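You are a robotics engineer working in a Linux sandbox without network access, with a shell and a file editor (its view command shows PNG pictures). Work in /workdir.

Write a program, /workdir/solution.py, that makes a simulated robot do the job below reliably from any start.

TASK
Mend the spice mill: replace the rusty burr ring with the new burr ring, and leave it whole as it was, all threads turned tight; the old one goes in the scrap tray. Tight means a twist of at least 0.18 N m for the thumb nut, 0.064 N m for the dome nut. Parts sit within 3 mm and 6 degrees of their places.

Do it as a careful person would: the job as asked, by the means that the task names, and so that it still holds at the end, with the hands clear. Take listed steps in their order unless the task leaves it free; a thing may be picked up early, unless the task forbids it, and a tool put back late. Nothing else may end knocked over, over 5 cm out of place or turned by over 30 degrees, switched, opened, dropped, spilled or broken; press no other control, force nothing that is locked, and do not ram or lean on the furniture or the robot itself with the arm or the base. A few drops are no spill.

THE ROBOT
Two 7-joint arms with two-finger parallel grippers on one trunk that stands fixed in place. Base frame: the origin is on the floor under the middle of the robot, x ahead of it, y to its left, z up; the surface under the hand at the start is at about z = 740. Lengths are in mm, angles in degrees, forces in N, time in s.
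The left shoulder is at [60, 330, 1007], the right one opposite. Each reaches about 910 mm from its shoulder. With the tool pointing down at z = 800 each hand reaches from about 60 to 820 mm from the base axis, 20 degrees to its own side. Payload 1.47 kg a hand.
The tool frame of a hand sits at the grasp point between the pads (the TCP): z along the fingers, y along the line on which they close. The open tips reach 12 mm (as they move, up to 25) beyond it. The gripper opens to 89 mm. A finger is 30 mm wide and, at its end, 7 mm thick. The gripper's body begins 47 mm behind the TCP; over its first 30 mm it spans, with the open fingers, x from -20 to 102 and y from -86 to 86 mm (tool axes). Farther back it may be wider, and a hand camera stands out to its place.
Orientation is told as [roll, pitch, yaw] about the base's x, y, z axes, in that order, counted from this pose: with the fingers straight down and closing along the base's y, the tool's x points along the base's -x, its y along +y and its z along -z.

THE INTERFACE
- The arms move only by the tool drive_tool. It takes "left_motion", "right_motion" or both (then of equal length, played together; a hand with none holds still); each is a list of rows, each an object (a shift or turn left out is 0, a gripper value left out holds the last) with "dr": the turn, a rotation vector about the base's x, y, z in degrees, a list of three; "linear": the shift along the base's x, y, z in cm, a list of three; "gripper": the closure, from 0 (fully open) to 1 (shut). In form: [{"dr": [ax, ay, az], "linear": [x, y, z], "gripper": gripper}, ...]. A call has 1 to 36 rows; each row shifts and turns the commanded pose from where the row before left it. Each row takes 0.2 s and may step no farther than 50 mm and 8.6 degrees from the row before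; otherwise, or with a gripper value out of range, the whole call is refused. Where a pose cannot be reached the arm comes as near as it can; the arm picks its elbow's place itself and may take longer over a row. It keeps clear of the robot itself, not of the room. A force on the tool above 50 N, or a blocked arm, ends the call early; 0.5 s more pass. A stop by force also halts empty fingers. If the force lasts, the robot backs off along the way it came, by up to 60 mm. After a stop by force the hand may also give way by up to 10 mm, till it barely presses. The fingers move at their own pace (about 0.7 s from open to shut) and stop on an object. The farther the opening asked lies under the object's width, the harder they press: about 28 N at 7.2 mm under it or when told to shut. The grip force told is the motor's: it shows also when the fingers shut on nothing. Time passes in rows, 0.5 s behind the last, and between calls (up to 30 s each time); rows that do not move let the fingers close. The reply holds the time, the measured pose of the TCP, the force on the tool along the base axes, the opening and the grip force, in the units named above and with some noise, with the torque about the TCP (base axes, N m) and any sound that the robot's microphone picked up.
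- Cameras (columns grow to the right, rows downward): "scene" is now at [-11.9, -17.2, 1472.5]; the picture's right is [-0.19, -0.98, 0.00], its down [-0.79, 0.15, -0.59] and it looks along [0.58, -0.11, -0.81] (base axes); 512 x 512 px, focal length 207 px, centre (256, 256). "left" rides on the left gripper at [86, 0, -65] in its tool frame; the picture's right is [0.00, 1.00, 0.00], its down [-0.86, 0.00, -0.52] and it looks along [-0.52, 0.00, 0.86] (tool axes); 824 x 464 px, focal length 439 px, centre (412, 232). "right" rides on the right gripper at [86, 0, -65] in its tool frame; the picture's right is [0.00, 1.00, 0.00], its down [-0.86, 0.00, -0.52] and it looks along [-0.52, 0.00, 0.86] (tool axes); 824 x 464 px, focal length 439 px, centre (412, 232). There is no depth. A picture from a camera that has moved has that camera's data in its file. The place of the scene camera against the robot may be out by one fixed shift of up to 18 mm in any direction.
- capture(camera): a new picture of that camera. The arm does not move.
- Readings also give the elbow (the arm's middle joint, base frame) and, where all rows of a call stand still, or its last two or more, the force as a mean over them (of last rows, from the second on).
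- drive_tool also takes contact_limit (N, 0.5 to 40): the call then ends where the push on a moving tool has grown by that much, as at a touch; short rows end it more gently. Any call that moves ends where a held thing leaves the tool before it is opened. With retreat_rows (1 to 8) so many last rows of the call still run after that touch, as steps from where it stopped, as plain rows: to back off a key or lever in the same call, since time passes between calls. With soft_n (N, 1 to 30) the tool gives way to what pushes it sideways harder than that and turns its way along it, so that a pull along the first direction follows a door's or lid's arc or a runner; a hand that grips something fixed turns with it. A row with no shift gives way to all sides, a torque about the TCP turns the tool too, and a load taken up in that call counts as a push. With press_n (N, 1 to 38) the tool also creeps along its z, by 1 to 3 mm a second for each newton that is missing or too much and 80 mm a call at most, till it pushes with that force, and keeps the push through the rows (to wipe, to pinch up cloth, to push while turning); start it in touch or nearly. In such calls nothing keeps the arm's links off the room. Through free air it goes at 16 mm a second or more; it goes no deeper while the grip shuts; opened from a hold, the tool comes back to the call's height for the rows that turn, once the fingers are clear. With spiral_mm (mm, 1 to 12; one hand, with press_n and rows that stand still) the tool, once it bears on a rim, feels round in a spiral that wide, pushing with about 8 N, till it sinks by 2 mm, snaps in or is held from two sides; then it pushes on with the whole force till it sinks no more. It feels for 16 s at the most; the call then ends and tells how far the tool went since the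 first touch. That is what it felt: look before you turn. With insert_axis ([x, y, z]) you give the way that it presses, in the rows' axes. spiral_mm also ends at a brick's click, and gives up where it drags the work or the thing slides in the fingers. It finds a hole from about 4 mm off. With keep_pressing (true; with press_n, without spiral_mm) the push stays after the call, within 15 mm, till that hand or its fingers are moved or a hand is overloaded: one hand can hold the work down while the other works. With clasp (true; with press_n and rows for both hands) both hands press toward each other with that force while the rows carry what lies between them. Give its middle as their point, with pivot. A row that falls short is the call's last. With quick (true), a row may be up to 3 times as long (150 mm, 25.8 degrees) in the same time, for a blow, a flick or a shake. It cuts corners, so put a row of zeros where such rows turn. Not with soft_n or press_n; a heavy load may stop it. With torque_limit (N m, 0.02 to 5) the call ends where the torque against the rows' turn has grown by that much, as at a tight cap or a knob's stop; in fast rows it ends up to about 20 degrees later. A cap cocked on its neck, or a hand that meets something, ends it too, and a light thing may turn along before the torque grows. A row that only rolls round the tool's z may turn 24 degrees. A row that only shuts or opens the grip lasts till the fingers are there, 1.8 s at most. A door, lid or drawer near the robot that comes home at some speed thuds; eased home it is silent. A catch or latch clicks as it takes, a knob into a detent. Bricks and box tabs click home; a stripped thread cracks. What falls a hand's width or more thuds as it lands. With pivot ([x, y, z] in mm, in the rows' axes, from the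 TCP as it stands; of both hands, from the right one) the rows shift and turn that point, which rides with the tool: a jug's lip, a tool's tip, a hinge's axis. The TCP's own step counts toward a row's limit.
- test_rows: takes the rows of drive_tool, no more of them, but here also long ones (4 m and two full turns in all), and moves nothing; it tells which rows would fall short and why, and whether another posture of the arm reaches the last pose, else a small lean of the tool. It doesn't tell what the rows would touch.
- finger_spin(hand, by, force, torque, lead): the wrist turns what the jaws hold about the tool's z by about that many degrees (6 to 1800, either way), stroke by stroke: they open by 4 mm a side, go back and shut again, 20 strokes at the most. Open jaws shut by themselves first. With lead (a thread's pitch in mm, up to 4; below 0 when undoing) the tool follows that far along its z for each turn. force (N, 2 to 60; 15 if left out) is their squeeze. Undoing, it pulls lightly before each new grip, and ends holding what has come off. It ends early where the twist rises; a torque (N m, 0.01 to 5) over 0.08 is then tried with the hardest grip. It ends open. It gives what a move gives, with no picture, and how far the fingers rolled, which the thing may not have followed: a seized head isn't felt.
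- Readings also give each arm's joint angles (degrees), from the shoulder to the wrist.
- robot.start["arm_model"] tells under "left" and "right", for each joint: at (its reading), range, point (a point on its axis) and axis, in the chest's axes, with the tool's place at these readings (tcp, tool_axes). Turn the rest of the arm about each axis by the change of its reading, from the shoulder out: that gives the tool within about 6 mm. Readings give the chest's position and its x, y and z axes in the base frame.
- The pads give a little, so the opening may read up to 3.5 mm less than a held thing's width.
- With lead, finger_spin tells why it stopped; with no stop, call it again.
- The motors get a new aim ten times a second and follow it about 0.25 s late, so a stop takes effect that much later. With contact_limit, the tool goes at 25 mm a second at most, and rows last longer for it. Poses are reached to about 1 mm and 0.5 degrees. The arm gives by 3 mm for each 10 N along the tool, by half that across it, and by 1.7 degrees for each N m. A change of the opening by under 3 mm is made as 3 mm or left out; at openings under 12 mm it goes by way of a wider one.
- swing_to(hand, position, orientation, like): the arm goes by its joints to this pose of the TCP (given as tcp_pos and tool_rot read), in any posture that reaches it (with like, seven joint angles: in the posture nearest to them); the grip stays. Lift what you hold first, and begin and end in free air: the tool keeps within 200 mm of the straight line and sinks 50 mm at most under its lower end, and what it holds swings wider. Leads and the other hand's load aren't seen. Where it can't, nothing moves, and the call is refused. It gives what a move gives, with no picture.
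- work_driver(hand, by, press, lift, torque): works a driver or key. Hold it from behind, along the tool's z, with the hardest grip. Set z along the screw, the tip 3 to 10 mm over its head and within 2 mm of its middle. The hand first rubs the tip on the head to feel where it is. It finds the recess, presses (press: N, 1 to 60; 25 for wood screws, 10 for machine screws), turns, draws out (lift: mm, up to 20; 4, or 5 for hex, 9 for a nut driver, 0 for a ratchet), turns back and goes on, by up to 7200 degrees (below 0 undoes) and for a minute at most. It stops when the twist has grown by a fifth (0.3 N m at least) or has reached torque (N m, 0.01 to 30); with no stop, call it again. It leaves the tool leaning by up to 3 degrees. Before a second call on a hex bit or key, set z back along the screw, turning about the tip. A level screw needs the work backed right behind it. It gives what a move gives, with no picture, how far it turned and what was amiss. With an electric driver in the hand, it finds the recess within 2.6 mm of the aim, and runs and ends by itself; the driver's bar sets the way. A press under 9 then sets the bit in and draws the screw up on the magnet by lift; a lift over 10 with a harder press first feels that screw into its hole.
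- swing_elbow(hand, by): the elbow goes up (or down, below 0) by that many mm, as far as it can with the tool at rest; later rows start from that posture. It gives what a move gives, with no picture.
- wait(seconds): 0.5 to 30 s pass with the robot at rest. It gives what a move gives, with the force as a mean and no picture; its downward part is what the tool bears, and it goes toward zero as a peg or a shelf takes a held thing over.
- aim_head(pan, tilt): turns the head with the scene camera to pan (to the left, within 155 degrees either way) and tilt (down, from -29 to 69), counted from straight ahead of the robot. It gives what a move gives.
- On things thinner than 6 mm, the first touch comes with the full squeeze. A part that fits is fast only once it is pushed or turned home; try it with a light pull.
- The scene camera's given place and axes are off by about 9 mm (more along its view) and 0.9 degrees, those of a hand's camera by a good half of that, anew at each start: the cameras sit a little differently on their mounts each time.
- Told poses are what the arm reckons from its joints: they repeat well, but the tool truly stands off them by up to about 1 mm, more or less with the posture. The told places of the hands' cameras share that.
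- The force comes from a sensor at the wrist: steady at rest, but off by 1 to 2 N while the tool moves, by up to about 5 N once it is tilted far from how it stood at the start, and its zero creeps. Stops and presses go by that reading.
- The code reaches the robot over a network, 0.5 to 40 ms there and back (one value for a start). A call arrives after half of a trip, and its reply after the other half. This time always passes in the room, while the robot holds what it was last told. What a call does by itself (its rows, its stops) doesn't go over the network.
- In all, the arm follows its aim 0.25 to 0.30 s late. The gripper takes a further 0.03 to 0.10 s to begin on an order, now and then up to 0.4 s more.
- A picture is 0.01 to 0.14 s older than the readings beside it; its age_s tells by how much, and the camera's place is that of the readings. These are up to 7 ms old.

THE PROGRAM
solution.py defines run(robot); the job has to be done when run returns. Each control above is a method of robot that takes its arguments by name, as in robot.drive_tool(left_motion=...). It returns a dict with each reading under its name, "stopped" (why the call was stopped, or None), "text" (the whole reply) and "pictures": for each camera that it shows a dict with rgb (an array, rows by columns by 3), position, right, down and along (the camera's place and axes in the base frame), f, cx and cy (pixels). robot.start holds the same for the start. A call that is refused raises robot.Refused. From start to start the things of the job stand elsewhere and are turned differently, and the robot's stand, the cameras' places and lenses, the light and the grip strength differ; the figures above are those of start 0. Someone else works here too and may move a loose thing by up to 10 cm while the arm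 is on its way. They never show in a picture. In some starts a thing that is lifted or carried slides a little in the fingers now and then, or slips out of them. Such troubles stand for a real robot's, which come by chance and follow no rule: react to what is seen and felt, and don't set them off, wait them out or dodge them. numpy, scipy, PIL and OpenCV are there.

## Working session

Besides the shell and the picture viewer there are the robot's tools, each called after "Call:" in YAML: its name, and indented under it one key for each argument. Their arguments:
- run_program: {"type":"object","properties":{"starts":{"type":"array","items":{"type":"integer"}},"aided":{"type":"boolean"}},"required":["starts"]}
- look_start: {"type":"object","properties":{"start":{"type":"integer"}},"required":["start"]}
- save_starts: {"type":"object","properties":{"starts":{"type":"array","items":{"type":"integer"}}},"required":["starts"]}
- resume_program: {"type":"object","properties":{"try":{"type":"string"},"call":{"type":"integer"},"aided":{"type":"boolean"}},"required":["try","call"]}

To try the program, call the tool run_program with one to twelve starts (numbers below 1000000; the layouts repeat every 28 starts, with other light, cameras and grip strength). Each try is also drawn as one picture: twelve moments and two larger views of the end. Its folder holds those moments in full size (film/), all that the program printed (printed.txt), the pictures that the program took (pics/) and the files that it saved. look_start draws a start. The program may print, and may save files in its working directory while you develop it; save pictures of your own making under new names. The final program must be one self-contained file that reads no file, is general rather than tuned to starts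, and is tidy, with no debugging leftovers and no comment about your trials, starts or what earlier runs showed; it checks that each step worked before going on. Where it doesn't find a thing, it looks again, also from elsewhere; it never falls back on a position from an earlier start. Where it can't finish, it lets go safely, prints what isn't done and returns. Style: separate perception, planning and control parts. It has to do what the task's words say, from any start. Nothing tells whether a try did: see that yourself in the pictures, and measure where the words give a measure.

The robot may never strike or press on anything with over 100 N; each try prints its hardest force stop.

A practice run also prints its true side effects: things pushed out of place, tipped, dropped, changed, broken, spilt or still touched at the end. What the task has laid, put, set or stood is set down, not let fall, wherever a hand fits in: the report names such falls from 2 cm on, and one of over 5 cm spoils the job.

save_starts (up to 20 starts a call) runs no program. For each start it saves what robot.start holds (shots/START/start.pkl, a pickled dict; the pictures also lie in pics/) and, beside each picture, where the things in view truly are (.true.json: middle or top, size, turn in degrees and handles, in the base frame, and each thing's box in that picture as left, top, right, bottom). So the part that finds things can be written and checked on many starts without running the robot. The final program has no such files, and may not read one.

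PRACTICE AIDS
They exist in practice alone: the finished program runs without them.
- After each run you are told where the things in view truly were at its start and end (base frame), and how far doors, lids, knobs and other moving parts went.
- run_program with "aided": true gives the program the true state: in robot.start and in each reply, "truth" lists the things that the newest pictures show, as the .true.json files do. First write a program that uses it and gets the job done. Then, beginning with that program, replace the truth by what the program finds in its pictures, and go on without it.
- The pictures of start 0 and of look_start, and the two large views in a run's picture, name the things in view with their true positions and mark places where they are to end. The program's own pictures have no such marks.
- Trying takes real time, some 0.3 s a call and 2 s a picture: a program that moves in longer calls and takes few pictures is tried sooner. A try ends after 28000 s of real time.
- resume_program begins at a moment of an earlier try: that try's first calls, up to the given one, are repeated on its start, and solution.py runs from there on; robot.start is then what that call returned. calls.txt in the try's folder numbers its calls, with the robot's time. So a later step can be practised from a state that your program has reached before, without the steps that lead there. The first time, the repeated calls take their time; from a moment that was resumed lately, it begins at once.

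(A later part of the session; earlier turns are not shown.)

```bash
cd /workdir; cat src/e*.py
```

```text
# ======================================================================================
# Planning: reach, clearance, routes, grips and places to put things down
# ======================================================================================

FULL_GAP = 88.8
HOVER = 45.0
DETOUR = 4.0
LEANS = [attitude(0, lean) for lean in range(-28, 63, 5)]


class Trouble(Exception):
    """A step didn't work out as planned."""


class Arm:
    """What an arm can reach, reckoned with its elbow up."""

    SPARE = 8.0

    def __init__(self, start, side):
        model = start['arm_model'][side]
        joints, axis = np.array(model['point'], float), np.array(model['tool_axes'][2], float)
        self.shoulder = np.array(start['chest position'], float) + joints[0]
        self.upper, self.fore = np.linalg.norm(joints[3] - joints[0]), np.linalg.norm(joints[4] - joints[3])
        self.droop = np.degrees(np.arccos(abs(unit(joints[4] - joints[3]) @ model['axis'][4])))
        self.length = (model['tcp'] - joints[4]) @ axis
        self.offset = np.linalg.norm(model['tcp'] - joints[4] - self.length * axis)
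        self.side = 1 if side == 'left' else -1
        self.home = self.facing([330, 420 * self.side, 1100], 180 - 120 * self.side)

    def azimuth(self, position):
        return bearing(np.asarray(position) - self.shoulder)

    def facing(self, position, roll, lean=0.0):
        """The tool at a position, with its wrist rolled from 0 to 360."""
        return pose(position) @ attitude(self.azimuth(position) + roll, lean)

    def wrist(self, tool):
        axis = tool[:3, 2]
        out = tool[:3, 3] - self.length * axis - self.shoulder
        return self.shoulder + out - self.offset * unit(out - (out @ axis) * axis)

    def elbow(self, tool):
        out = self.wrist(tool) - self.shoulder
        span, along = np.linalg.norm(out), unit(out)
        ahead = np.clip((span ** 2 + self.upper ** 2 - self.fore ** 2) / (2 * span), -self.upper, self.upper)
        return self.shoulder + ahead * along + np.sqrt(self.upper ** 2 - ahead ** 2) * unit(UP - along[2] * along)

    def margin(self, tool):
        """How much farther the arm could stretch."""
        return self.upper + self.fore - np.linalg.norm(self.wrist(tool) - self.shoulder)

    def wrist_angles(self, tool):
        """The roll of the tool, from 0 to 360, and its bend from the forearm."""
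        wrist = self.wrist(tool)
        forearm = apply(turn(heading(self.azimuth(wrist) + 90), self.droop), unit(wrist - self.elbow(tool)))
        hinge = np.cross(forearm, tool[:3, 2])
        return (np.degrees(np.arctan2(-hinge @ tool[:3, 0], hinge @ tool[:3, 1])) % 360,
                np.degrees(np.arccos(np.clip(forearm @ tool[:3, 2], -1, 1))))

    def within_reach(self, tool, most=25.0, spare=SPARE):
        """The tool, tipped about its pads toward the shoulder by as little as brings it within reach."""
        pads = pose((tool @ PADS)[:3, 3])
        axis = heading(self.azimuth(tool[:3, 3]) - 90)
        for tip in np.arange(0, most + 0.1, 0.5):
            tipped = pads @ turn(axis, tip) @ inverse(pads) @ tool
            if self.margin(tipped) >= spare:
                break
        return tipped

    def strain(self, tool):
        """How awkward a pose is: 0 at ease, infinite beyond reach."""
        tipped = self.within_reach(tool, 4)
        margin, (roll, bend) = self.margin(tipped), self.wrist_angles(tipped)
        excess = np.array([(40 - margin) / (40 - self.SPARE), (margin - 380) / 100, (abs(roll - 180) - 125) / 40,
                           (35 - bend) / 27, (bend - 120) / 40])
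        if excess.max() > 1:
            return np.inf
        return np.maximum(excess, 0).sum() + 2 * angle_between(tool, tipped)

    def bones(self, tool):
        """Points along the forearm and the hand."""
        joints = [self.elbow(tool), self.wrist(tool), *apply(tool, [[0, 0, -self.length], [0, 0, -60]])]
        return np.concatenate([np.linspace(first, second, 6) for first, second in zip(joints, joints[1:])])

    def path(self, start, goal, step):
        """Poses on the straight way to a goal; they turn the way round that the wrist allows, and keep it bent."""
        winding = [self.azimuth(self.wrist(tool)) + self.wrist_angles(tool)[0] for tool in (start, goal)]
        spin = wrap(yaw_of(goal) - yaw_of(start))
        spin += 360 * round((winding[1] - winding[0] - spin) / 360)
        first, last = (turn('z', -yaw_of(tool)) @ pose(rotation=tool[:3, :3]) for tool in (start, goal))
        tip = np.radians(turn_between(first, last))
        count = int(np.ceil(max(1, distance(start, goal) / step, np.hypot(spin, np.degrees(np.linalg.norm(tip))) / 6.5)))
        poses = [upright(start[:3, 3] + share * (goal - start)[:3, 3], yaw_of(start) + share * spin)
                 @ nudge([0, 0, 0, *(share * tip)]) @ first for share in np.arange(1, count) / count]
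        if abs(spin) > 60 and min(self.wrist_angles(tool)[1] for tool in poses) < 30:
            middle = poses[len(poses) // 2]
            middle = pose(middle[:3, 3]) @ attitude(yaw_of(middle))
            return self.path(start, middle, step) + self.path(middle, goal, step)
        return [self.within_reach(tool) if abs(spin) > 20 else tool for tool in poses] + [goal]


class Obstacles:
    """The heights to stay above. Ground that wasn't seen to be bare is taken to rise steeply."""

    def __init__(self, table, things, arm, other_hand=None):
        self.table, self.arm = table, arm
        self.bones = other_hand and other_hand.arm.bones(other_hand.pose)
        self.tight = table.tops(things + [other_hand] if other_hand else things)
        self.loose = ndimage.maximum_filter(self.tight, 7)
        self.doubt = self.table.height + np.minimum(1.85 * self.table.strangeness, 280)

    def passable(self, points):
        cells, heights = self.table.index(points), points[:, 2]
        return np.all(heights > np.maximum(self.loose[cells] + 9, self.doubt[cells]))

    def hazard(self, points):
        """How near to harm it is to bring these points down: 0 in the clear, infinite in a known thing."""
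        cells, heights = self.table.index(points), points[:, 2]
        if np.any(heights < self.tight[cells] - 1.5):
            return np.inf
        close = (heights < self.loose[cells]) & (self.loose[cells] > self.table.height)
        return max(np.max(self.doubt[cells] - heights), 0) / 14 + 0.6 * close.any()

    def crowding(self, tool):
        """How near the arm comes to the other one."""
        if self.bones is None:
            return 0.0
        apart = np.linalg.norm(self.arm.bones(tool)[:, None] - self.bones, axis=2).min()
        return np.inf if apart < 130 else max(200 - apart, 0) / 25


Choice = collections.namedtuple('Choice', 'cost hand tool')
PosedHand = collections.namedtuple('PosedHand', 'arm pose shape')


def cheapest(choices, what):
    best = min(choices, key=lambda choice: choice.cost, default=None)
    if best is None or not np.isfinite(best.cost):
        raise Trouble(f'found no way to {what}')
    return best


def alike(frame, period):
    """The poses in which a thing of this period looks as it does in a frame."""
    return [frame @ turn('z', yaw) for yaw in range(0, 360, period or 30)]


class Planner:
    """Chooses hands, poses and routes from what is known of the scene; moves nothing."""

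    def __init__(self, scene):
        self.scene = scene
        self.worker = self.holding = None
        self.failed_grips = []

    def obstacles_now(self, hand):
        scene = self.scene
        return Obstacles(scene.table, scene.things(hand.load), hand.arm, scene.other_hand(hand))

    def obstacles_for(self, hand, part, other_hand=None):
        """What is in the way when a part is on the table; a ring is handled while the mill is bare."""
        scene = self.scene
        gone = [other for other in scene.parts if other.carrier and part.shape is RING]
        return Obstacles(scene.table, scene.things(part, *gone), hand.arm, other_hand)

    def route(self, hand, goal, gap):
        """The corners of the lowest clear way to a goal: straight up, across and straight down."""
        obstacles = self.obstacles_now(hand)
        body = hand_shape(round(gap)).points
        if hand.load:
            body = np.concatenate([body, apply(hand.load.local, hand.load.shape.points)])
        lowest = max(hand.aim[2, 3], goal[2, 3])
        for height in np.arange(lowest, max(lowest, self.scene.table.height + 420) + 1, 8):
            up, over = (hand.arm.within_reach(raised(tool, height - tool[2, 3])) for tool in (hand.aim, goal))
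            if all(obstacles.passable(apply(tool, body)) for tool in [up, *hand.arm.path(up, over, 12)]):
                return up, over, hand.arm.within_reach(goal)
        raise Trouble('found no clear way for the hand')

    def views_round_mill(self, hand):
        """Poses above the mill from which the hand's camera sees it from all round."""
        arm = hand.arm
        return [arm.facing(apply(self.scene.mill.pose, [0, 0, 160]), 180 + arm.side * roll, lean)
                for roll, lean in ((-135, 0), (-45, 0), (-30, 30), (45, 0), (120, 0))]

    def lookouts(self, hand, place, rolls, height):
        """Poses, at a height over a place or as much higher as is clear, from which the hand's camera sees it."""
        obstacles, body, tools = self.obstacles_now(hand), hand_shape(round(FULL_GAP)).points, []
        for roll in rolls:
            for rise in range(0, 160, 20):
                tool = hand.arm.within_reach(hand.arm.facing(place + (height + rise) * UP, roll), spare=30)
                if np.isfinite(hand.arm.strain(tool) + obstacles.crowding(tool)) and obstacles.passable(apply(tool, body)):
                    tools.append(tool)
                    break
        return tools

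    @staticmethod
    def effort(hand, tool, rise):
        """The cost of working at a pose and straight above it."""
        return max(hand.arm.strain(tool), hand.arm.strain(raised(tool, rise)))

    @staticmethod
    def reluctance(hand):
        """A hand whose camera is not yet calibrated is used only where it is clearly better."""
        return 0.0 if hand.camera.calibrated else 2.5

    def stroke_middle(self, hand, nut):
        """The tool on a seated nut, halfway through a stroke; at a stud it keeps its camera off the hopper."""
        position = apply(nut.seat, [0, 0, nut.grip_height])
        if nut is self.scene.dome_nut:
            return hand.arm.facing(position, 180)
        return pose(position) @ attitude(bearing(self.scene.mill.pose[:3, 3] - position))

    def stroke_end(self, hand, nut, way, height=0.0):
        """The tool at the anticlockwise (1) or clockwise (-1) end of a stroke, on a nut at a height over its seat."""
        return raised(self.stroke_middle(hand, nut), height) @ turn('z', -way * nut.span / 2)

    def nut_effort(self, hand, nut):
        return max(self.effort(hand, self.stroke_end(hand, nut, way), nut.turns + 4) for way in (-1, 1))

    def thumb_nut_hand(self, nut):
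        return cheapest((Choice(self.nut_effort(hand, nut) + self.reluctance(hand), hand, None)
                         for hand in self.scene.hands), f'reach a {nut.name}').hand

    def share_work(self):
        """Settles which hand works on the dome nut and the crank, and how the other one holds the crank's knob."""
        scene = self.scene
        grip = scene.crank.pose @ scene.crank.grips[0]
        choices = [Choice(max(self.nut_effort(worker, scene.dome_nut), self.effort(worker, grip, scene.crank.rise))
                          + self.reluctance(worker) + hold.cost, worker, PosedHand(holder.arm, hold.tool, hand_shape(24)))
                   for worker, holder in (scene.hands, scene.hands[::-1]) for hold in self.holds(holder)]
        _, self.worker, self.holding = cheapest(choices, 'hold the crank and turn the dome nut')

    def hands_for(self, part):
        """The hands that may work on a part at the mill."""
        if part.base is self.scene.spindle:
            return [self.worker]
        return [self.thumb_nut_hand(part)] if isinstance(part, Nut) else self.scene.hands

    def holds(self, hand):
        """Grips on the crank's knob from beyond it, with the hand lying low and its camera underneath."""
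        crank = self.scene.crank
        knob = pose(apply(crank.pose, KNOB))
        tools = [knob @ attitude(yaw_of(crank.pose) + hand.arm.side * -swing, -60) @ shift(z=-13)
                 for swing in (20, 0, 35)]
        return [Choice(0.5 * rank + max(hand.arm.strain(tool), hand.arm.strain(tool @ shift(z=-70))), hand, tool)
                for rank, tool in enumerate(tools)]

    def grip_cost(self, hand, obstacles, part, frame, grip):
        """The cost of holding a part in a frame, to take it up from there or to leave it there."""
        tool = frame @ grip
        cost = self.effort(hand, tool, HOVER / 2)
        if np.isfinite(cost):
            cost += obstacles.crowding(tool) + obstacles.hazard(apply(tool, hand_shape(round(part.opening)).points))
            cost += 3 * sum(distance(tool, failed) < 15 and angle_between(tool, failed) < 30 for failed in self.failed_grips)
        return cost

    def grip_on_mill(self, part):
        """The hand and the grip that lift a part off the mill and can take it to where it goes."""
        scene = self.scene
        choices = [Choice(self.effort(hand, part.pose @ grip, part.rise) + self.reluctance(hand), hand, grip)
                   for hand in self.hands_for(part) for grip in part.grips]
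        best = Choice(np.inf, None, None)
        for cost, hand, grip in sorted(choices, key=lambda choice: choice.cost):
            if cost >= best.cost:
                break
            if part is scene.old_ring:
                cost += min(spot.cost for spot in self.tray_spots(hand, grip))
            if part is scene.hopper:
                cost += max(self.parking(hand, part, grip, self.reserved(part)).cost - 4, 0)
            best = min(best, Choice(cost, hand, grip), key=lambda choice: choice.cost)
        return cheapest([best], f'take the {part.name} off the mill')

    def onward_effort(self, hand, part, grip):
        """The cost of bringing a part to its seat in a grip; a nut can be turned to suit the hand."""
        if isinstance(part, Nut):
            return 0.0
        return min(self.effort(hand, seat @ grip, part.rise)
                   for seat in alike(part.seat, 60 if part is self.scene.crank else part.period))

    def grip_on_table(self, part, onward=False):
        """The hand and the grip that take a loose part up, to move it or to bring it onward to its seat."""
        choices = []
        for hand in self.hands_for(part):
            obstacles = self.obstacles_for(hand, part, self.scene.other_hand(hand) if part is self.scene.dome_nut else None)
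            grips = [(grip, self.onward_effort(hand, part, grip) if onward else 0) for grip in part.grips]
            grips += [(grip, DETOUR if onward else 0) for grip in part.spare_grips]
            choices += [Choice(self.grip_cost(hand, obstacles, part, part.pose, grip) + cost + self.reluctance(hand),
                               hand, grip) for grip, cost in grips if np.isfinite(cost)]
        return cheapest(choices, f'take up the {part.name}')

    def handle_grips(self, part):
        """Grips on a fallen part, with their costs: the better, the more upright the hand can then turn it."""
        ground = apply(part.pose, part.shape.corners)[:, 2].min()
        fingers = finger_shape(part.widths[0]).corners
        handles = [frame @ handle.frame for frame in alike(part.pose, part.period) for handle in part.handles]
        handles = {(*handle[:3, 3].round(), round(yaw_of(handle) % 180 / 10)): handle
                   for handle in sorted(handles, key=lambda handle: -abs(handle[2, 1])) if abs(handle[2, 1]) < 0.35}
        for handle, half, skew, lean in itertools.product(handles.values(), (0, 180), (0, -25, 25), (0, -20, -30, 20, 40)):
            for aside, depth in ((0, 17), (0, 22), (-8, 20), (8, 20)):
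                tool = pose(handle[:3, 3]) @ attitude(yaw_of(handle) + half + skew, lean) @ shift(lean / 4 + aside, 0, -depth)
                tool = raised(tool, max(ground + 1.5 - apply(tool, fingers)[:, 2].min(), 0))
                grip = inverse(part.pose) @ tool
                if part.passes_between_fingers(grip):
                    yield tilt_of(self.most_upright(grip)) / 8 + abs(skew) / 8 + abs(aside) / 8 + (depth - 17) / 5, grip

    def grip_to_turn_over(self, part):
        """The hand and the grip that take a fallen part up, to turn it upright or at least into the open."""
        best, grips = Choice(np.inf, None, None), sorted(self.handle_grips(part), key=lambda entry: entry[0])
        for hand in self.scene.hands:
            obstacles = self.obstacles_for(hand, part)
            for cost, grip in grips:
                cost += self.reluctance(hand)
                if cost >= best.cost:
                    break
                cost += self.grip_cost(hand, obstacles, part, part.pose, grip)
                best = min(best, Choice(cost, hand, grip), key=lambda choice: choice.cost)
        return cheapest([best], f'take up the fallen {part.name}')

    @staticmethod
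    def most_upright(grip):
        """The most upright stance that leaning the hand can give a part in a grip."""
        return min((lean @ inverse(grip) for lean in LEANS), key=lambda frame: -frame[2, 2])

    def ledge(self, hand, grip):
        """The tool's pose that stands the new ring on a free corner of the mill's box."""
        ring = self.scene.new_ring
        obstacles = self.obstacles_for(hand, ring)
        frames = [frame for ledge in LEDGES for frame in alike(self.scene.mill.pose @ shift(*ledge), 60)]
        return cheapest((Choice(self.grip_cost(hand, obstacles, ring, frame, grip) + frame[0, 3] / 100, hand, frame @ grip)
                         for frame in frames), 'stand the ring on the box').tool

    def tray_spots(self, hand, grip):
        """The ways to stand the old ring in the middle of the tray; each holds the tool's pose."""
        ring = self.scene.old_ring
        obstacles = self.obstacles_for(hand, ring)
        return [Choice(self.grip_cost(hand, obstacles, ring, frame, grip), hand, frame @ grip)
                for frame in alike(raised(self.scene.tray.pose, TRAY_FLOOR), 30)]

    def parking(self, hand, part, grip, reserved=(), shunned=()):
        """The best way to stand a part on bare table: far from its edge, below reserved points, off shunned places."""
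        table, takers = self.scene.table, [taker.arm for taker in self.hands_for(part)]
        obstacles = self.obstacles_for(hand, part, self.holding if part is self.scene.dome_nut and not part.fallen else None)
        ceiling = np.full(table.bare.shape, np.inf)
        for points in reserved:
            np.minimum.at(ceiling, table.index(points), points[:, 2] - 6)
        ceiling = ndimage.minimum_filter(ceiling, 5)
        stance = part.resting(np.eye(4))
        if part.fallen:
            stance = part.resting(self.most_upright(grip), apply(grip, hand_shape(round(part.opening)).corners))
        solid, grip = apply(stance, part.shape.points), stance @ grip
        width, length = np.sort(np.ptp(solid[:, :2], axis=0)) * [0.5, 1]
        apart = table.distance_from(obstacles.tight > table.height)
        room = np.minimum(table.room, apart + 12)
        fits = (table.room >= max(16, 0.4 * width)) & (apart >= width)
        places = table.cells[::2, ::2][fits[::2, ::2]]
        costs = (np.linalg.norm((places - self.scene.mill.pose[:3, 3])[:, :2], axis=1) / 150
                 + np.maximum(max(64 if part.fallen else 36, width) - room[table.index(places)], 0) / 10
                 + np.maximum(120 - table.inland[table.index(places)], 0) / 35)
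        for place in shunned:
            costs[np.linalg.norm((places - place)[:, :2], axis=1) < 40] = np.inf
        best = Choice(np.inf, hand, None)
        for k in np.argsort(costs):
            if costs[k] >= best.cost:
                break
            if hand.arm.margin(pose(places[k]) @ grip) < -25:
                continue
            if part.fallen and all(arm.margin(arm.facing(places[k] + 50 * UP, 180)) < 10 + length / 2 for arm in takers):
                continue
            for frame in alike(upright(places[k], yaw_of(self.scene.mill.pose)), 15 if width > 30 else 30):
                points = apply(frame, solid)
                if np.all(points[:, 2] < ceiling[table.index(points)]):
                    cost = costs[k] + obstacles.hazard(points) + abs(wrap(yaw_of(frame @ grip) - yaw_of(hand.aim))) / 400
                    if cost < best.cost:
                        cost += self.grip_cost(hand, obstacles, part, frame, grip)
                    if cost < best.cost:
                        best = Choice(cost, hand, frame @ grip)
        return best

    def reserved(self, part):
        """The room that a parked part has to leave for the rings and for the hopper."""
        scene, clouds = self.scene, []
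        ring, hopper = scene.new_ring, scene.hopper
        if not ring.mounted and part is not ring:
            _, hand, grip = self.grip_on_table(ring, onward=True)
            clouds.append(apply(ring.pose @ grip, hand_shape(ring.opening).points))
        if scene.old_ring.mounted and hopper.mounted and part is not hopper:
            _, hand, grip = self.grip_on_mill(hopper)
            tool = self.parking(hand, hopper, grip, clouds).tool
            clouds += [apply(tool @ inverse(grip), HOPPER.points), apply(tool, hand_shape(hopper.opening).points)]
            _, hand, grip = self.grip_on_mill(scene.old_ring)
            clouds.append(apply(cheapest(self.tray_spots(hand, grip), 'reach the tray').tool, hand_shape(ring.opening).points))
        return clouds
```

```bash
cd /workdir; cat src/f*.py
```

```text
# ======================================================================================
# Control: the hands
# ======================================================================================

SQUEEZE = 9.0
STILL = {}


class Slip(Trouble):
    """A held part has left the fingers."""


class Rig:
    """The robot and its latest readings."""

    def __init__(self, robot):
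        self.robot, self.readings = robot, dict(robot.start)

    def call(self, control, **arguments):
        reply = getattr(self.robot, control)(**arguments)
        self.readings.update(reply)
        return reply


def grip_row(gap):
    return {'gripper': float(np.clip(1 - gap / FULL_GAP, 0, 1))}


def rows_along(poses):
    return [{'linear': ((there - here)[:3, 3] / 10).tolist(), 'dr': turn_between(here, there).tolist()}
            for here, there in zip(poses, poses[1:])]


class Hand:
    """One arm with its gripper and camera. Its aim is the pose that it was last told to take."""

    def __init__(self, rig, side):
        self.rig, self.side = rig, side
        self.arm = Arm(rig.readings, side)
        self.camera = Camera()
        self.aim = self.pose
        self.load = None
        self.zero = np.zeros(4)

    def read(self, name):
        return np.array(self.rig.readings[f'{self.side}_{name}'], float)

    @property
    def pose(self):
        rotation = Rotation.from_euler('xyz', self.read('tool_rot'), degrees=True).as_matrix()
        return pose(self.read('tcp_pos'), rotation) @ turn('y', 180)

    @property
    def gap(self):
        return float(self.read('finger_gap'))

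    @property
    def push(self):
        return self.read('contact_force') - self.zero[:3]

    @property
    def twist(self):
        """The torque on the tool about the upright."""
        return float(self.read('torque')[2] - self.zero[3])

    @property
    def shape(self):
        return hand_shape(round(self.gap))

    @property
    def flipped(self):
        """Whether the wrist has gone over to the posture in which it reaches less."""
        joints = self.read('joint angles')
        return joints[5] < 0 or abs(joints[4]) > 115

    def look(self):
        picture = self.rig.call('capture', camera=self.side)['pictures'][self.side]
        return View(picture, self.camera, self.read('tcp_pos'), self.gap)

    def drive(self, rows, **options):
        """Plays rows; returns why they were stopped, or None."""
        for first in range(0, len(rows), 36):
            reply = self.rig.call('drive_tool', **{f'{self.side}_motion': rows[first:first + 36]}, **options)
            if reply['stopped']:
                break
        for row in rows:
            rotation = Rotation.from_rotvec(row.get('dr', [0, 0, 0]), degrees=True).as_matrix()
            self.aim = pose(self.aim[:3, 3] + 10 * np.array(row.get('linear', [0, 0, 0])), rotation @ self.aim[:3, :3])
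        if reply['stopped'] or 'press_n' in options or 'out of reach' in reply['text'] or not self.at(self.aim, 4):
            self.aim = self.pose
        self.check_load()
        return reply['stopped']

    def holds(self, least, most):
        """Whether the shut fingers stand as on something of a width between these."""
        return max(least - SQUEEZE / 2, 2) < self.gap < most + 4

    def check_load(self):
        part = self.load
        if part and not self.holds(part.widths[0], FULL_GAP):
            part.put(part.pose)
            self.load, part.lost, part.fallen = None, True, True
            raise Slip(f'the {part.name} slipped out of the fingers')

    def rows(self, start, goal, step):
        return rows_along([start, *self.arm.path(start, goal, step)])

    def at(self, goal, slack=1.2):
        return distance(self.pose, goal) < slack and angle_between(self.pose, goal) < 0.7 * slack

    def go(self, goal, step=30.0, slack=1.2, **options):
        """Moves straight through free air, and makes sure that the tool got there."""
        for attempt in range(4):
            if self.at(goal, slack if attempt else 0.5):
                return
            if attempt == 2:
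                self.ease()
            if attempt:
                self.aim = self.pose
            stopped = self.drive(self.rows(self.aim, goal, step) + [STILL], **options)
            if stopped and 'force' in stopped:
                raise Trouble(f'the {self.side} hand met something on its way')
        if not self.at(goal, 2.5 * slack):
            raise Trouble(f'the {self.side} hand did not get where it was sent')

    def follow(self, corners, gap=None):
        """Travels up, across and down, feeling its way on the last stretch."""
        up, over, goal = corners
        step = 22.0 if self.load else 35.0
        if not self.at(up, 3):
            self.go(up, step, 3)
        if gap is not None:
            self.set_gap(gap)
        self.go(over, step, 3)
        self.ease()
        if distance(over, goal) > 70:
            self.go(self.arm.within_reach(raised(goal, 60)), step, 3)
        self.go(goal, 5, contact_limit=10)

    def swing(self, goal, joints):
        """Goes by the joints to a pose, in the posture nearest to the given one."""
        angles = Rotation.from_matrix((goal @ turn('y', 180))[:3, :3]).as_euler('xyz', degrees=True)
        try:
            self.rig.call('swing_to', hand=self.side, position=goal[:3, 3].tolist(), orientation=angles.tolist(),
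                          like=[float(joint) for joint in joints])
        except self.rig.robot.Refused:
            return False
        self.aim = goal.copy() if self.at(goal, 1) else self.pose
        self.check_load()
        return True

    def ease(self):
        """Brings an elbow that has drifted sideways back up, in small steps that leave the tool in place."""
        drift = np.inf
        for _ in range(6):
            joints = self.read('joint angles')
            if not 20 < abs(joints[2]) < drift - 2:
                return
            drift = abs(joints[2])
            joints[[0, 2]] += np.clip(joints[2], -20, 20) * np.array([1, -1])
            if not self.swing(self.aim, joints):
                return

    def swing_home(self):
        """Goes from any start to the home pose, by a way that stays high."""
        home, side = self.arm.home, self.arm.side
        self.go(self.arm.within_reach(raised(self.aim, max(home[2, 3] + 40 - self.aim[2, 3], 0))), slack=30)
        joints = [-side * self.arm.azimuth(home[:3, 3]), -35, 0, 125, 0, 95, -120]
        if not self.swing(raised(home, 40), joints):
            self.go(pose(raised(home, 40)[:3, 3], self.aim[:3, :3]), slack=40)
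            self.swing(raised(home, 40), joints)
        self.go(home, slack=3)

    def set_gap(self, gap):
        if abs(gap - self.gap) > 1.5:
            self.drive([grip_row(gap)])

    def close_on(self, widths, squeeze=SQUEEZE):
        """Shuts the fingers; tells whether something of one of these widths is between them."""
        self.drive([grip_row(min(widths) - squeeze)])
        return self.holds(min(widths), max(widths))

    def take(self, part):
        """From now on the part rides in this hand, and its loss is noticed."""
        part.put(part.pose, self)
        self.load = part

    def release(self, frame, carrier=None):
        part, self.load = self.load, None
        part.put(frame, carrier)
        self.set_gap(part.opening)

    def feel_to(self, goal, limit, slow):
        """Moves toward a goal, slowly on the last stretch, till it touches; returns how far it stopped short."""
        goal = self.arm.within_reach(goal, 4)
        for attempt in range(5):
            before, way = self.pose, (goal - self.aim)[:3, 3]
            near, rows = self.aim, []
            if attempt == 0 and np.linalg.norm(way) > slow + 4:
                near = pose(goal[:3, 3] - slow * unit(way), goal[:3, :3])
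                rows = self.rows(self.aim, near, 4.5)
            stopped = self.drive(rows + self.rows(near, goal, 1.2), contact_limit=limit)
            if not stopped or distance(self.pose, goal) < 1 or (attempt and distance(before, self.pose) < 1):
                break
        return distance(self.pose, goal)

    def lift(self, height, limit):
        """Pulls straight up; tells whether nothing held the hand back."""
        goal = self.arm.within_reach(raised(self.aim, height), 4)
        for _ in range(3):
            stopped = self.drive(self.rows(self.aim, goal, 3 if limit > 5 else 1.5) + [STILL], contact_limit=limit)
            if not stopped or 'force' in stopped:
                break
        return distance(self.pose, goal) < 3

    def spiral(self, width):
        """Feels round for the hole that the held part goes into."""
        self.drive([STILL] * 3, press_n=6, spiral_mm=width, insert_axis=[0, 0, -1])

    def circle(self, centre, degrees, step):
        """Takes the tool round the upright through a centre."""
        axis, count = pose(centre[:3, 3]), int(np.ceil(abs(degrees) / step))
        poses = [axis @ turn('z', degrees * k / count) @ inverse(axis) @ self.aim for k in range(count + 1)]
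        self.drive(rows_along(poses))

    def roll_rows(self, degrees, step):
        """Rows that turn the tool about its own axis; anticlockwise as seen from above counts up."""
        count = int(np.ceil(abs(degrees) / step))
        return [{'dr': (-self.aim[:3, 2] * degrees / count).tolist()} for _ in range(count)]

    def tare(self):
        """Takes the sensor's zero from the last readings; the hand has to be at rest in free air."""
        self.zero = np.array([*self.read('contact_force'), self.read('torque')[2]])

    def loosen(self):
        """Opens fingers that are shut on something which the hand doesn't carry."""
        if not self.load and self.read('grip_force') > 8:
            self.set_gap(self.gap + 10)


class Strokes:
    """Turns a nut stroke by stroke, anticlockwise (way 1) or clockwise (-1), from the tool's pose at a start.

    The hand follows the thread up or down by a travel in mm, and moves to the nut's axis where it feels a push.
    """

    def __init__(self, hand, nut, start, way, travel):
        self.hand, self.nut, self.start, self.way, self.travel = hand, nut, start.copy(), way, travel
        self.turned = 0.0

    @property
    def done(self):
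        """How far the present stroke has come."""
        middle = self.way * self.nut.span / 2
        return self.way * (middle + wrap(yaw_of(self.hand.aim) - yaw_of(self.start) - middle))

    @property
    def turns(self):
        return (self.turned + self.done) / 360

    def count(self, turns):
        return int(turns * 360 / self.nut.span)

    def roll(self, angle, gap, step=22.0, goal=None, **options):
        """Sets the fingers, rolls to an angle of the stroke and on to any goal; tells whether a twist stopped it."""
        hand = self.hand
        for _ in range(4):
            degrees = self.way * (angle - self.done)
            ending = [STILL] if goal is None else hand.rows(hand.aim @ turn('z', -degrees), goal, 5)
            stopped = hand.drive([grip_row(gap), *hand.roll_rows(degrees, step), *ending], **options)
            if not stopped or 'torque' in stopped:
                return bool(stopped)
            if 'force' in stopped:
                break
        raise Trouble(f'the hand was held up while turning the {self.nut.name}')

    def advance(self, angle, squeeze=SQUEEZE, step=22.0, **options):
        twisted = self.roll(angle, self.nut.girth - squeeze, step, **options)
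        if not self.hand.holds(*self.nut.widths):
            raise Trouble(f'the {self.nut.name} is not between the fingers')
        return twisted

    def go_back(self):
        """Opens the fingers and returns to the start of a stroke."""
        push = self.hand.push * [1, 1, 0]
        if np.linalg.norm(push) > 2.5:
            self.start[:3, 3] += unit(push) * min(0.15 * np.linalg.norm(push), 1.2)
        self.turned += self.done
        self.roll(0, self.nut.girth + 8, goal=raised(self.start, self.way * min(self.turned / 360, self.travel)))

    def undo(self):
        """Unscrews till a light pull lifts the nut off; it is then in the hand."""
        hand, nut = self.hand, self.nut
        for _ in range(self.count(nut.turns + 4)):
            self.advance(nut.span)
            nut.put(raised(nut.seat, nut.turns - self.travel + min(self.turns, self.travel)), nut.base)
            if self.turns > nut.turns + 0.6 and self.pull():
                return
            self.go_back()
        raise Trouble(f'the {nut.name} does not come off')

    def pull(self):
        hand, nut, before = self.hand, self.nut, self.hand.aim.copy()
        frame = nut.pose
        hand.take(nut)
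        if hand.lift(14, 3.5):
            return True
        hand.load = None
        nut.put(frame, nut.base)
        hand.go(before, 3, slack=2)
        return False

    def do_up(self):
        """Screws on with an easy grip, briskly at first and then feeling for the seat; returns the last twist."""
        hand, nut = self.hand, self.nut
        for _ in range(self.count(nut.turns + 3)):
            self.go_back()
            if self.turns + nut.span / 360 < nut.turns - 0.7:
                felt = self.advance(nut.span, 6) or hand.twist > 0.15
            else:
                hand.close_on(nut.widths, 6)
                felt = self.advance(nut.span, 6, 7, torque_limit=0.08) or hand.twist > 0.1
            twist = felt and self.tighten()
            if twist:
                return twist
        raise Trouble(f'the {nut.name} does not come tight')

    def tighten(self):
        """Turns on in small steps with a hard grip; returns the twist once it is firm, or None if it stays slack."""
        nut, twists = self.nut, [0.0]
        for _ in range(24):
            if self.done > nut.span - 2:
                self.go_back()
            self.advance(self.done + 3)
            twists.append(self.hand.twist)
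            if min(twists[-2:]) > nut.firm or min(twists[-8:]) > nut.tight + 0.03:
                return min(twists[-2:])
            if len(twists) > 8 and max(twists[-8:]) < 0.05:
                break
        return None
```

```bash
cd /workdir; cat src/g*.py
```

```text
# ======================================================================================
# The job
# ======================================================================================

Step = collections.namedtuple('Step', 'name action')


class Job:
    """The steps of the repair. Each picks up from the present state, so that it can be tried again."""

    TRIES = 10

    def __init__(self, robot):
        rig = Rig(robot)
        self.hands = [Hand(rig, 'left'), Hand(rig, 'right')]
        self.scene = scene = Scene(self.hands)
        self.planner = Planner(scene)
        self.holder = self.last_looker = None
        self.crank_yaw = 0.0
        upper_parts = [scene.dome_nut, scene.crank, *scene.thumb_nuts, scene.hopper]
        self.steps = [Step('look over the mill and the table', self.survey),
                      *map(self.taking_off, [*upper_parts, scene.old_ring]),
                      *map(self.putting_on, [scene.new_ring, *reversed(upper_parts)]),
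                      Step('clear the hands', self.clear_hands)]

    def taking_off(self, part):
        return Step(f'take off the {part.name}', functools.partial(self.take_off, part))

    def putting_on(self, part):
        return Step(f'put on the {part.name}', functools.partial(self.put_on, part))

    def run(self):
        failures = collections.Counter()
        while self.steps and failures[self.steps[0]] < self.TRIES:
            step = self.steps[0]
            if self.attempt(step):
                self.steps.remove(step)
            else:
                failures[step] += 1
        if not self.steps:
            print('The mill is mended, and the rusty ring is in the scrap tray.')
            return
        for _ in range(2):
            self.attempt(Step('let go safely', self.let_go))
        print('Not done:', '; '.join(step.name for step in self.steps))

    def attempt(self, step):
        try:
            for hand in self.free_hands():
                hand.loosen()
            step.action()
        except (Trouble, self.hands[0].rig.robot.Refused) as trouble:
            print(f'Trying to {step.name}: {trouble}.')
            return False
        return True

    # ---- moving about

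    def travel(self, hand, goal, gap=None):
        if hand.flipped:
            hand.swing_home()
        hand.follow(self.planner.route(hand, goal, hand.gap if gap is None else gap), gap)

    def send_home(self, hand):
        if not hand.at(hand.arm.home, 10):
            self.travel(hand, hand.arm.home)

    def employ(self, hand):
        """Makes room for a hand, and sees to it that its camera is calibrated."""
        for other in self.hands:
            if other is not hand and other is not self.holder:
                self.send_home(other)
        if not hand.camera.calibrated:
            self.calibrate(hand)
        return hand

    def free_hands(self):
        return [hand for hand in self.hands if hand is not self.holder]

    # ---- looking

    def survey(self):
        hand, scene = self.hands[0], self.scene
        for each in reversed(self.hands):
            each.set_gap(FULL_GAP)
            each.swing_home()
        scene.assume_whole_mill(shift(600, 0, TABLE_HEIGHT + BOX_HEIGHT))
        views = [self.find_mill(hand)]
        scene.map_table([])
        round_views = self.calibrate(hand)
        if not scene.find_crank(round_views):
            raise Trouble('the crank was not seen')
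        self.crank_yaw = yaw_of(scene.crank.pose) - yaw_of(scene.mill.pose)
        scene.learn_colours(round_views)
        centre = scene.mill.pose[:3, 3]
        views += round_views + self.look_round(hand, centre - [170, 0, BOX_HEIGHT], (260, 100))
        scene.map_table(views)
        for thing in (scene.tray, scene.new_ring):
            if not scene.find(thing, views, centre, 350):
                views += self.search_for(hand, thing, centre)
        scene.map_table(views)
        self.planner.share_work()

    def find_mill(self, hand):
        """Looks down from high above till the mill is in view."""
        for x, y in ((470, 70), (470, -120), (470, 260), (330, 70), (600, 70)):
            hand.go(hand.arm.within_reach(hand.arm.facing([x, y, 1120], 50)), slack=10)
            hand.ease()
            view = hand.look()
            if self.scene.find_mill(view, [x + 130, y]):
                return view
        raise Trouble('the mill was not seen')

    def calibrate(self, hand):
        views = []
        for tool in self.planner.views_round_mill(hand):
            self.travel(hand, tool, FULL_GAP)
            views.append(hand.look())
        if not self.scene.calibrate(views):
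            self.regain_mill(hand)
            raise Trouble('the mill was not where it had been seen')
        self.last_looker = hand
        return views

    def look_round(self, hand, place, rolls, height=250):
        views = []
        for tool in self.planner.lookouts(hand, place, rolls, height):
            self.travel(hand, tool, None if hand.load else FULL_GAP)
            views.append(hand.look())
        return views

    def search_for(self, hand, thing, centre):
        """Looks for a loose thing from more and more sides of a place, then from close by; returns the views."""
        scene, views, shunned = self.scene, [], []
        thing.lost = True
        for offset in ((0, 0), (-150, 0), (150, 0), (0, 120), (0, -90)):
            views += self.look_round(hand, np.array([*(centre[:2] + offset), scene.table.height]), (100, 220))
            for _ in range(2 if views else 0):
                guess = scene.seek(thing, views[-4:], centre, 350, shunned)
                if guess.support < 0.32:
                    break
                place = apply(guess.pose, thing.mark)
                close = self.look_round(hand, place, (90, 180, 270), 110)
                if close and scene.find(thing, close, place, 25, guess.pose):
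                    return views + close
                shunned.append(place)
        thing.fallen = isinstance(thing, Part) and not thing.fallen
        raise Trouble(f'the {thing.name} was not found')

    def recover(self, part):
        """Finds a part that has fallen or was moved, and stands it upright."""
        for _ in range(16):
            if not (part.lost or part.fallen):
                return
            if self.holder:
                self.back_off_crank(self.holder)
                self.scene.crank.fallen = True
            if part.lost or part.mounted:
                self.search_for(self.employ(self.hands[0]), part, part.centre)
            else:
                self.turn_over(part)
        raise Trouble(f'the {part.name} could not be stood upright')

    def turn_over(self, part):
        """Takes a fallen part up and leaves it in the open, as upright as the hand can turn it."""
        if part.carrier is None:
            part.lost = True
            choice = self.planner.grip_to_turn_over(part)
            part.lost = False
            self.pick_up(part, choice)
        self.park(part.carrier, part)
        part.lost = True

    def regain_mill(self, hand):
        hand.go(hand.arm.within_reach(raised(hand.aim, 1120 - hand.aim[2, 3])), slack=10)
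        self.find_mill(hand)

    def check_mill(self, hand):
        """Looks at the mill from where the hand is, and from another side if that fails."""
        scene, start = self.scene, hand.aim.copy()
        view = hand.look()
        if not scene.refit_mill(view):
            self.travel(hand, hand.arm.within_reach(self.planner.views_round_mill(hand)[1] @ shift(z=-60)))
            if not scene.refit_mill(hand.look()):
                self.regain_mill(hand)
                raise Trouble('the mill was not where it had been seen')
            self.travel(hand, start)
        self.last_looker = hand
        return view

    # ---- holding the crank, so that the spindle stands still

    def steady_crank(self):
        """Has one hand hold the crank's knob, once the other has seen where that is."""
        hand, views = self.employ(self.planner.worker), []
        for tool in self.planner.views_round_mill(hand)[3::-1]:
            self.travel(hand, tool, FULL_GAP)
            views.append(self.check_mill(hand))
            if self.scene.find_crank(views):
                self.send_home(hand)
                return self.hold_crank(self.scene.other_hand(hand))
        raise Trouble('the crank was not seen')

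    def hold_crank(self, hand):
        tool = cheapest(self.planner.holds(hand), 'hold the crank').tool
        self.travel(hand, tool @ shift(z=-70), 50)
        if hand.feel_to(tool, 5, 0) > 4 or not hand.close_on([24], 6):
            self.back_off_crank(hand)
            raise Trouble('the knob of the crank was not between the fingers')
        self.holder = hand

    def back_off_crank(self, hand):
        hand.set_gap(50)
        hand.go(hand.aim @ shift(z=-70), 20, slack=5)
        self.holder = None
        self.send_home(hand)

    # ---- taking parts off

    def take_off(self, part):
        self.recover(part)
        if part.mounted:
            self.free(part)
        if part.carrier is None:
            self.pick_up(part, self.grip_on_table(part))
        if part is self.scene.old_ring:
            self.scrap(part.carrier, part)
        else:
            self.park(part.carrier, part)

    def free(self, part):
        """Takes a part off the mill and lifts it clear."""
        scene, planner = self.scene, self.planner
        if part is scene.dome_nut and not self.holder:
            self.steady_crank()
        if isinstance(part, Nut):
            hand, height = self.employ(planner.hands_for(part)[0]), self.height_of(part)
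            start = self.close_on_mill(hand, part, lambda: planner.stroke_end(hand, part, -1, height))
            Strokes(hand, part, start, 1, np.clip(part.turns - height, 0, part.turns)).undo()
        else:
            _, hand, grip = planner.grip_on_mill(part)
            self.close_on_mill(self.employ(hand), part, lambda: part.pose @ grip)
            if self.holder:
                self.back_off_crank(self.holder)
            hand.take(part)
            if tilt_of(part.pose) > 6:
                hand.feel_to(upright(part.pose[:3, 3] + UP, yaw_of(part.pose)) @ inverse(part.local), 8, 0)
        if not hand.lift(part.rise - self.height_of(part), 20):
            hand.feel_to(raised(hand.aim, -self.height_of(part)), 5, 20)
            hand.release(part.pose, part.base)
            raise Trouble(f'the {part.name} caught on the mill')

    @staticmethod
    def height_of(part):
        return part.pose[2, 3] - part.seat[2, 3]

    def close_on_mill(self, hand, part, grip_pose):
        """Looks at the mill from over a mounted part, then grips the part; returns the tool's pose."""
        self.travel(hand, raised(grip_pose(), HOVER), part.opening)
        self.check_mill(hand)
        tool = hand.arm.within_reach(grip_pose(), 4)
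        hand.go(hand.arm.within_reach(raised(tool, HOVER - 10)))
        hand.tare()
        if hand.feel_to(tool, 5, 6) > 2.5 or not hand.close_on(part.widths):
            hand.set_gap(part.opening)
            raise Trouble(f'the {part.name} was not between the fingers')
        return tool

    def set_down(self, hand, tool, carrier=None):
        """Lowers the held part till it stands, and lets go; keeps hold if it doesn't land where it should."""
        part = hand.load
        hand.go(hand.arm.within_reach(raised(tool, HOVER - 15)))
        short = hand.feel_to(raised(tool, -8), 3, 16)
        if not 1 < short < 15:
            hand.go(hand.arm.within_reach(raised(tool, HOVER)), 15, slack=3)
            return False
        hand.release(tool @ part.local, carrier)
        hand.go(hand.arm.within_reach(raised(tool, HOVER)), 15, slack=3)
        return True

    def park(self, hand, part):
        shunned = []
        for _ in range(3):
            spot = self.planner.parking(hand, part, inverse(part.local), self.planner.reserved(part), shunned)
            tool = cheapest([spot], f'put the {part.name} down').tool
            place = tool @ part.local
            self.travel(hand, raised(tool, HOVER))
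            self.scene.refit_held(part, hand.look())
            if self.set_down(hand, place @ inverse(part.local)):
                return
            shunned.append(place[:3, 3])
        raise Trouble(f'the {part.name} found no footing on the table')

    def scrap(self, hand, ring):
        scene, tray = self.scene, self.scene.tray
        if tray.lost:
            self.search_for(hand, tray, tray.centre)
        tool = cheapest(self.planner.tray_spots(hand, inverse(ring.local)), 'reach the tray').tool
        place = inverse(tray.pose) @ tool @ ring.local
        self.travel(hand, raised(tool, HOVER + 15))
        view = hand.look()
        scene.refit_held(ring, view)
        if not scene.refit(tray, view):
            tray.lost = True
            raise Trouble('the tray was not where it had been seen')
        if not self.set_down(hand, tray.pose @ place @ inverse(ring.local)):
            raise Trouble('the ring found no footing in the tray')

    # ---- putting parts on

    def grip_on_table(self, part, onward=False):
        """Chooses a grip on a loose part; one that none of its grips can get at is dealt with as if it had fallen."""
        try:
            return self.planner.grip_on_table(part, onward)
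        except Trouble:
            part.fallen = True
            raise

    def pick_up(self, part, choice):
        """Takes a loose part up with a chosen hand and grip, after a look at whether it is still there."""
        _, hand, grip = choice
        self.travel(self.employ(hand), raised(part.pose @ grip, HOVER), part.opening)
        if not self.scene.refit(part, hand.look()):
            part.lost = part.fallen = True
            raise Trouble(f'the {part.name} was not where it had been seen')
        tool = part.pose @ grip
        hand.go(hand.arm.within_reach(raised(tool, HOVER - 10)))
        if hand.feel_to(tool, 5, 6) > 2.5 or not hand.close_on(part.widths):
            hand.set_gap(part.opening)
            self.planner.failed_grips.append(tool)
            part.lost = part.fallen = True
            raise Trouble(f'the {part.name} was not between the fingers')
        hand.take(part)
        hand.go(hand.arm.within_reach(raised(tool, HOVER / 2)), 8, slack=3)

    def put_on(self, part):
        scene = self.scene
        self.recover(part)
        if part is scene.dome_nut and (part.mounted or not self.holder):
            self.steps[:0] = [self.taking_off(part), self.putting_on(scene.crank)]
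            raise Trouble('the crank has to be seated anew, as it sags while nothing holds it')
        if part.mounted:
            self.free(part)
        for _ in range(3):
            if part.carrier is None:
                self.fetch(part)
            if part.well_held:
                break
            self.lay_aside(part.carrier, part)
        else:
            raise Trouble(f'found no good grip on the {part.name}')
        hand = part.carrier
        self.insert(hand, part)
        if isinstance(part, Nut):
            self.screw_down(hand, part)
        else:
            if part is scene.crank:
                self.bring_crank_round(hand)
            hand.release(upright(part.seat[:3, 3], yaw_of(part.pose)), part.base)
        hand.go(hand.arm.within_reach(raised(hand.aim, HOVER)), 15, slack=3)
        self.check_seat(hand, part)

    def fetch(self, part):
        """Takes a part up with a hand that has seen, with nothing in it, where the part is to go."""
        scene, choice = self.scene, self.grip_on_table(part, onward=True)
        hand = self.employ(choice.hand)
        if part in (scene.new_ring, scene.crank) or (part is scene.hopper and hand is not self.last_looker):
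            above = pose(apply(scene.mill.pose, [0, 0, 128])) @ attitude(yaw_of(scene.mill.pose) + 180)
            self.travel(hand, above, 50)
            if not scene.refit_spindle(self.check_mill(hand)):
                raise Trouble('the spindle was not seen standing in the mill')
        self.pick_up(part, choice)

    def lay_aside(self, hand, part):
        """Puts a part down for a better grip; for the ring there is room on the mill's box."""
        if part is not self.scene.new_ring:
            return self.park(hand, part)
        mill, tool = self.scene.mill, self.planner.ledge(hand, inverse(part.local))
        place = inverse(mill.pose) @ tool @ part.local
        self.travel(hand, raised(tool, HOVER))
        self.scene.refit_held(part, self.check_mill(hand))
        if not self.set_down(hand, mill.pose @ place @ inverse(part.local)):
            raise Trouble('the ring found no footing on the box')

    def seat_pose(self, hand, part):
        """The tool's pose with the held part where it is to be brought: on its seat, or where its thread begins."""
        scene, grip = self.scene, inverse(part.local)
        if isinstance(part, Nut):
            start = self.planner.stroke_end(hand, part, 1)
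            frame = raised(part.seat, part.turns)
            return frame @ turn('z', yaw_of(start) - yaw_of(frame @ grip)) @ grip
        if part is scene.crank:
            wanted = yaw_of(scene.mill.pose) + self.crank_yaw
            return min(alike(part.seat, 60), key=lambda frame: abs(wrap(yaw_of(frame) - wanted))) @ grip
        return cheapest((Choice(self.planner.effort(hand, frame @ grip, part.rise)
                                + 0.3 * (part is scene.hopper and angle_between(frame, part.seat) > 90), hand, frame @ grip)
                         for frame in alike(part.seat, part.period)), f'bring the {part.name} to the mill').tool

    def insert(self, hand, part):
        """Lowers the held part onto the mill, feeling for its way where it sticks."""
        scene = self.scene
        rise = part.rise - (part.turns if isinstance(part, Nut) else 0)
        self.travel(hand, raised(self.seat_pose(hand, part), rise))
        view = hand.look()
        scene.refit_held(part, view)
        if not part.well_held:
            raise Trouble(f'the {part.name} has slid in the fingers')
        if not scene.refit_mill(view):
            self.check_mill(hand)
        if part.base is scene.spindle:
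            scene.refit_spindle(view)
        tool = self.seat_pose(hand, part)
        offset = (scene.spindle.pose - scene.mill.pose)[:3, 3] * (part is scene.new_ring)
        hand.go(hand.arm.within_reach(pose(offset) @ raised(tool, rise), 4), 10)
        hand.tare()
        if not self.sink(hand, part, tool):
            hand.lift(rise - (hand.pose - tool)[2, 3], 20)
            raise Trouble(f'the {part.name} did not go onto its seat')

    def sink(self, hand, part, tool):
        def left():
            return (hand.pose - tool)[2, 3]

        hand.feel_to(raised(tool, -4), 3, part.depth + 8)
        for width in (3, 4, 5):
            if left() < 2.5:
                break
            hand.spiral(width)
            if part is self.scene.crank and 2.5 <= left() < 9:
                self.feel_for_hexagon(hand, left)
        return left() < 2.5

    def feel_for_hexagon(self, hand, left):
        """Swings the crank to and fro on the spindle's hexagon, bearing on it lightly, till it drops."""
        axis = pose(self.scene.crank.pose[:3, 3])
        for angle in (6, -12, 18, -24, 30, -36):
            goal = axis @ turn('z', angle) @ inverse(axis) @ hand.aim
            hand.drive(hand.rows(hand.aim, goal, 1) + [STILL], press_n=3, insert_axis=[0, 0, -1])
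            if left() < 2.5:
                return

    def bring_crank_round(self, hand):
        """Turns the crank and the spindle back to where the crank pointed, and hands the knob to the other hand."""
        scene = self.scene
        axis = pose(scene.crank.pose[:3, 3])
        angle = wrap(yaw_of(scene.mill.pose) + self.crank_yaw - yaw_of(scene.crank.pose))
        if abs(angle) > 4:
            hand.circle(axis, angle, 3)
        self.hold_crank(scene.other_hand(hand))

    def screw_down(self, hand, nut):
        """Starts the nut on its thread as it is held, then takes it by its middle and turns it home."""
        hand.load = None
        nut.put(raised(nut.seat, nut.turns / 2), nut.base)
        hand.circle(nut.seat, -60, 7)
        start = hand.arm.within_reach(self.planner.stroke_end(hand, nut, 1, nut.turns), 4)
        strokes = Strokes(hand, nut, start, -1, nut.turns)
        twist = strokes.do_up()
        hand.set_gap(nut.opening)
        if strokes.turns < nut.turns - 0.8:
            raise Trouble(f'the {nut.name} jammed after {strokes.turns:.1f} turns')
        nut.put(nut.seat, nut.base)
        print(f'The {nut.name} is tight at {twist:.2f} N m after {strokes.turns:.1f} turns.')

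    def check_seat(self, hand, part):
        view = self.check_mill(hand)
        seen = self.scene.see_on_seat(part, view)
        if seen.support > 0.4 and seen.pose[2, 3] - part.seat[2, 3] > 2.8:
            part.put(seen.pose, part.base)
            raise Trouble(f'the {part.name} stands too high')
        if part is self.scene.new_ring:
            self.scene.refit_spindle(view)

    # ---- the end

    def clear_hands(self):
        for hand in self.free_hands():
            self.send_home(hand)
        if self.holder:
            self.back_off_crank(self.holder)

    def let_go(self):
        for hand in self.hands:
            if hand.load:
                self.park(hand, hand.load)
        if self.scene.table:
            self.clear_hands()


def run(robot):
    Job(robot).run()
```

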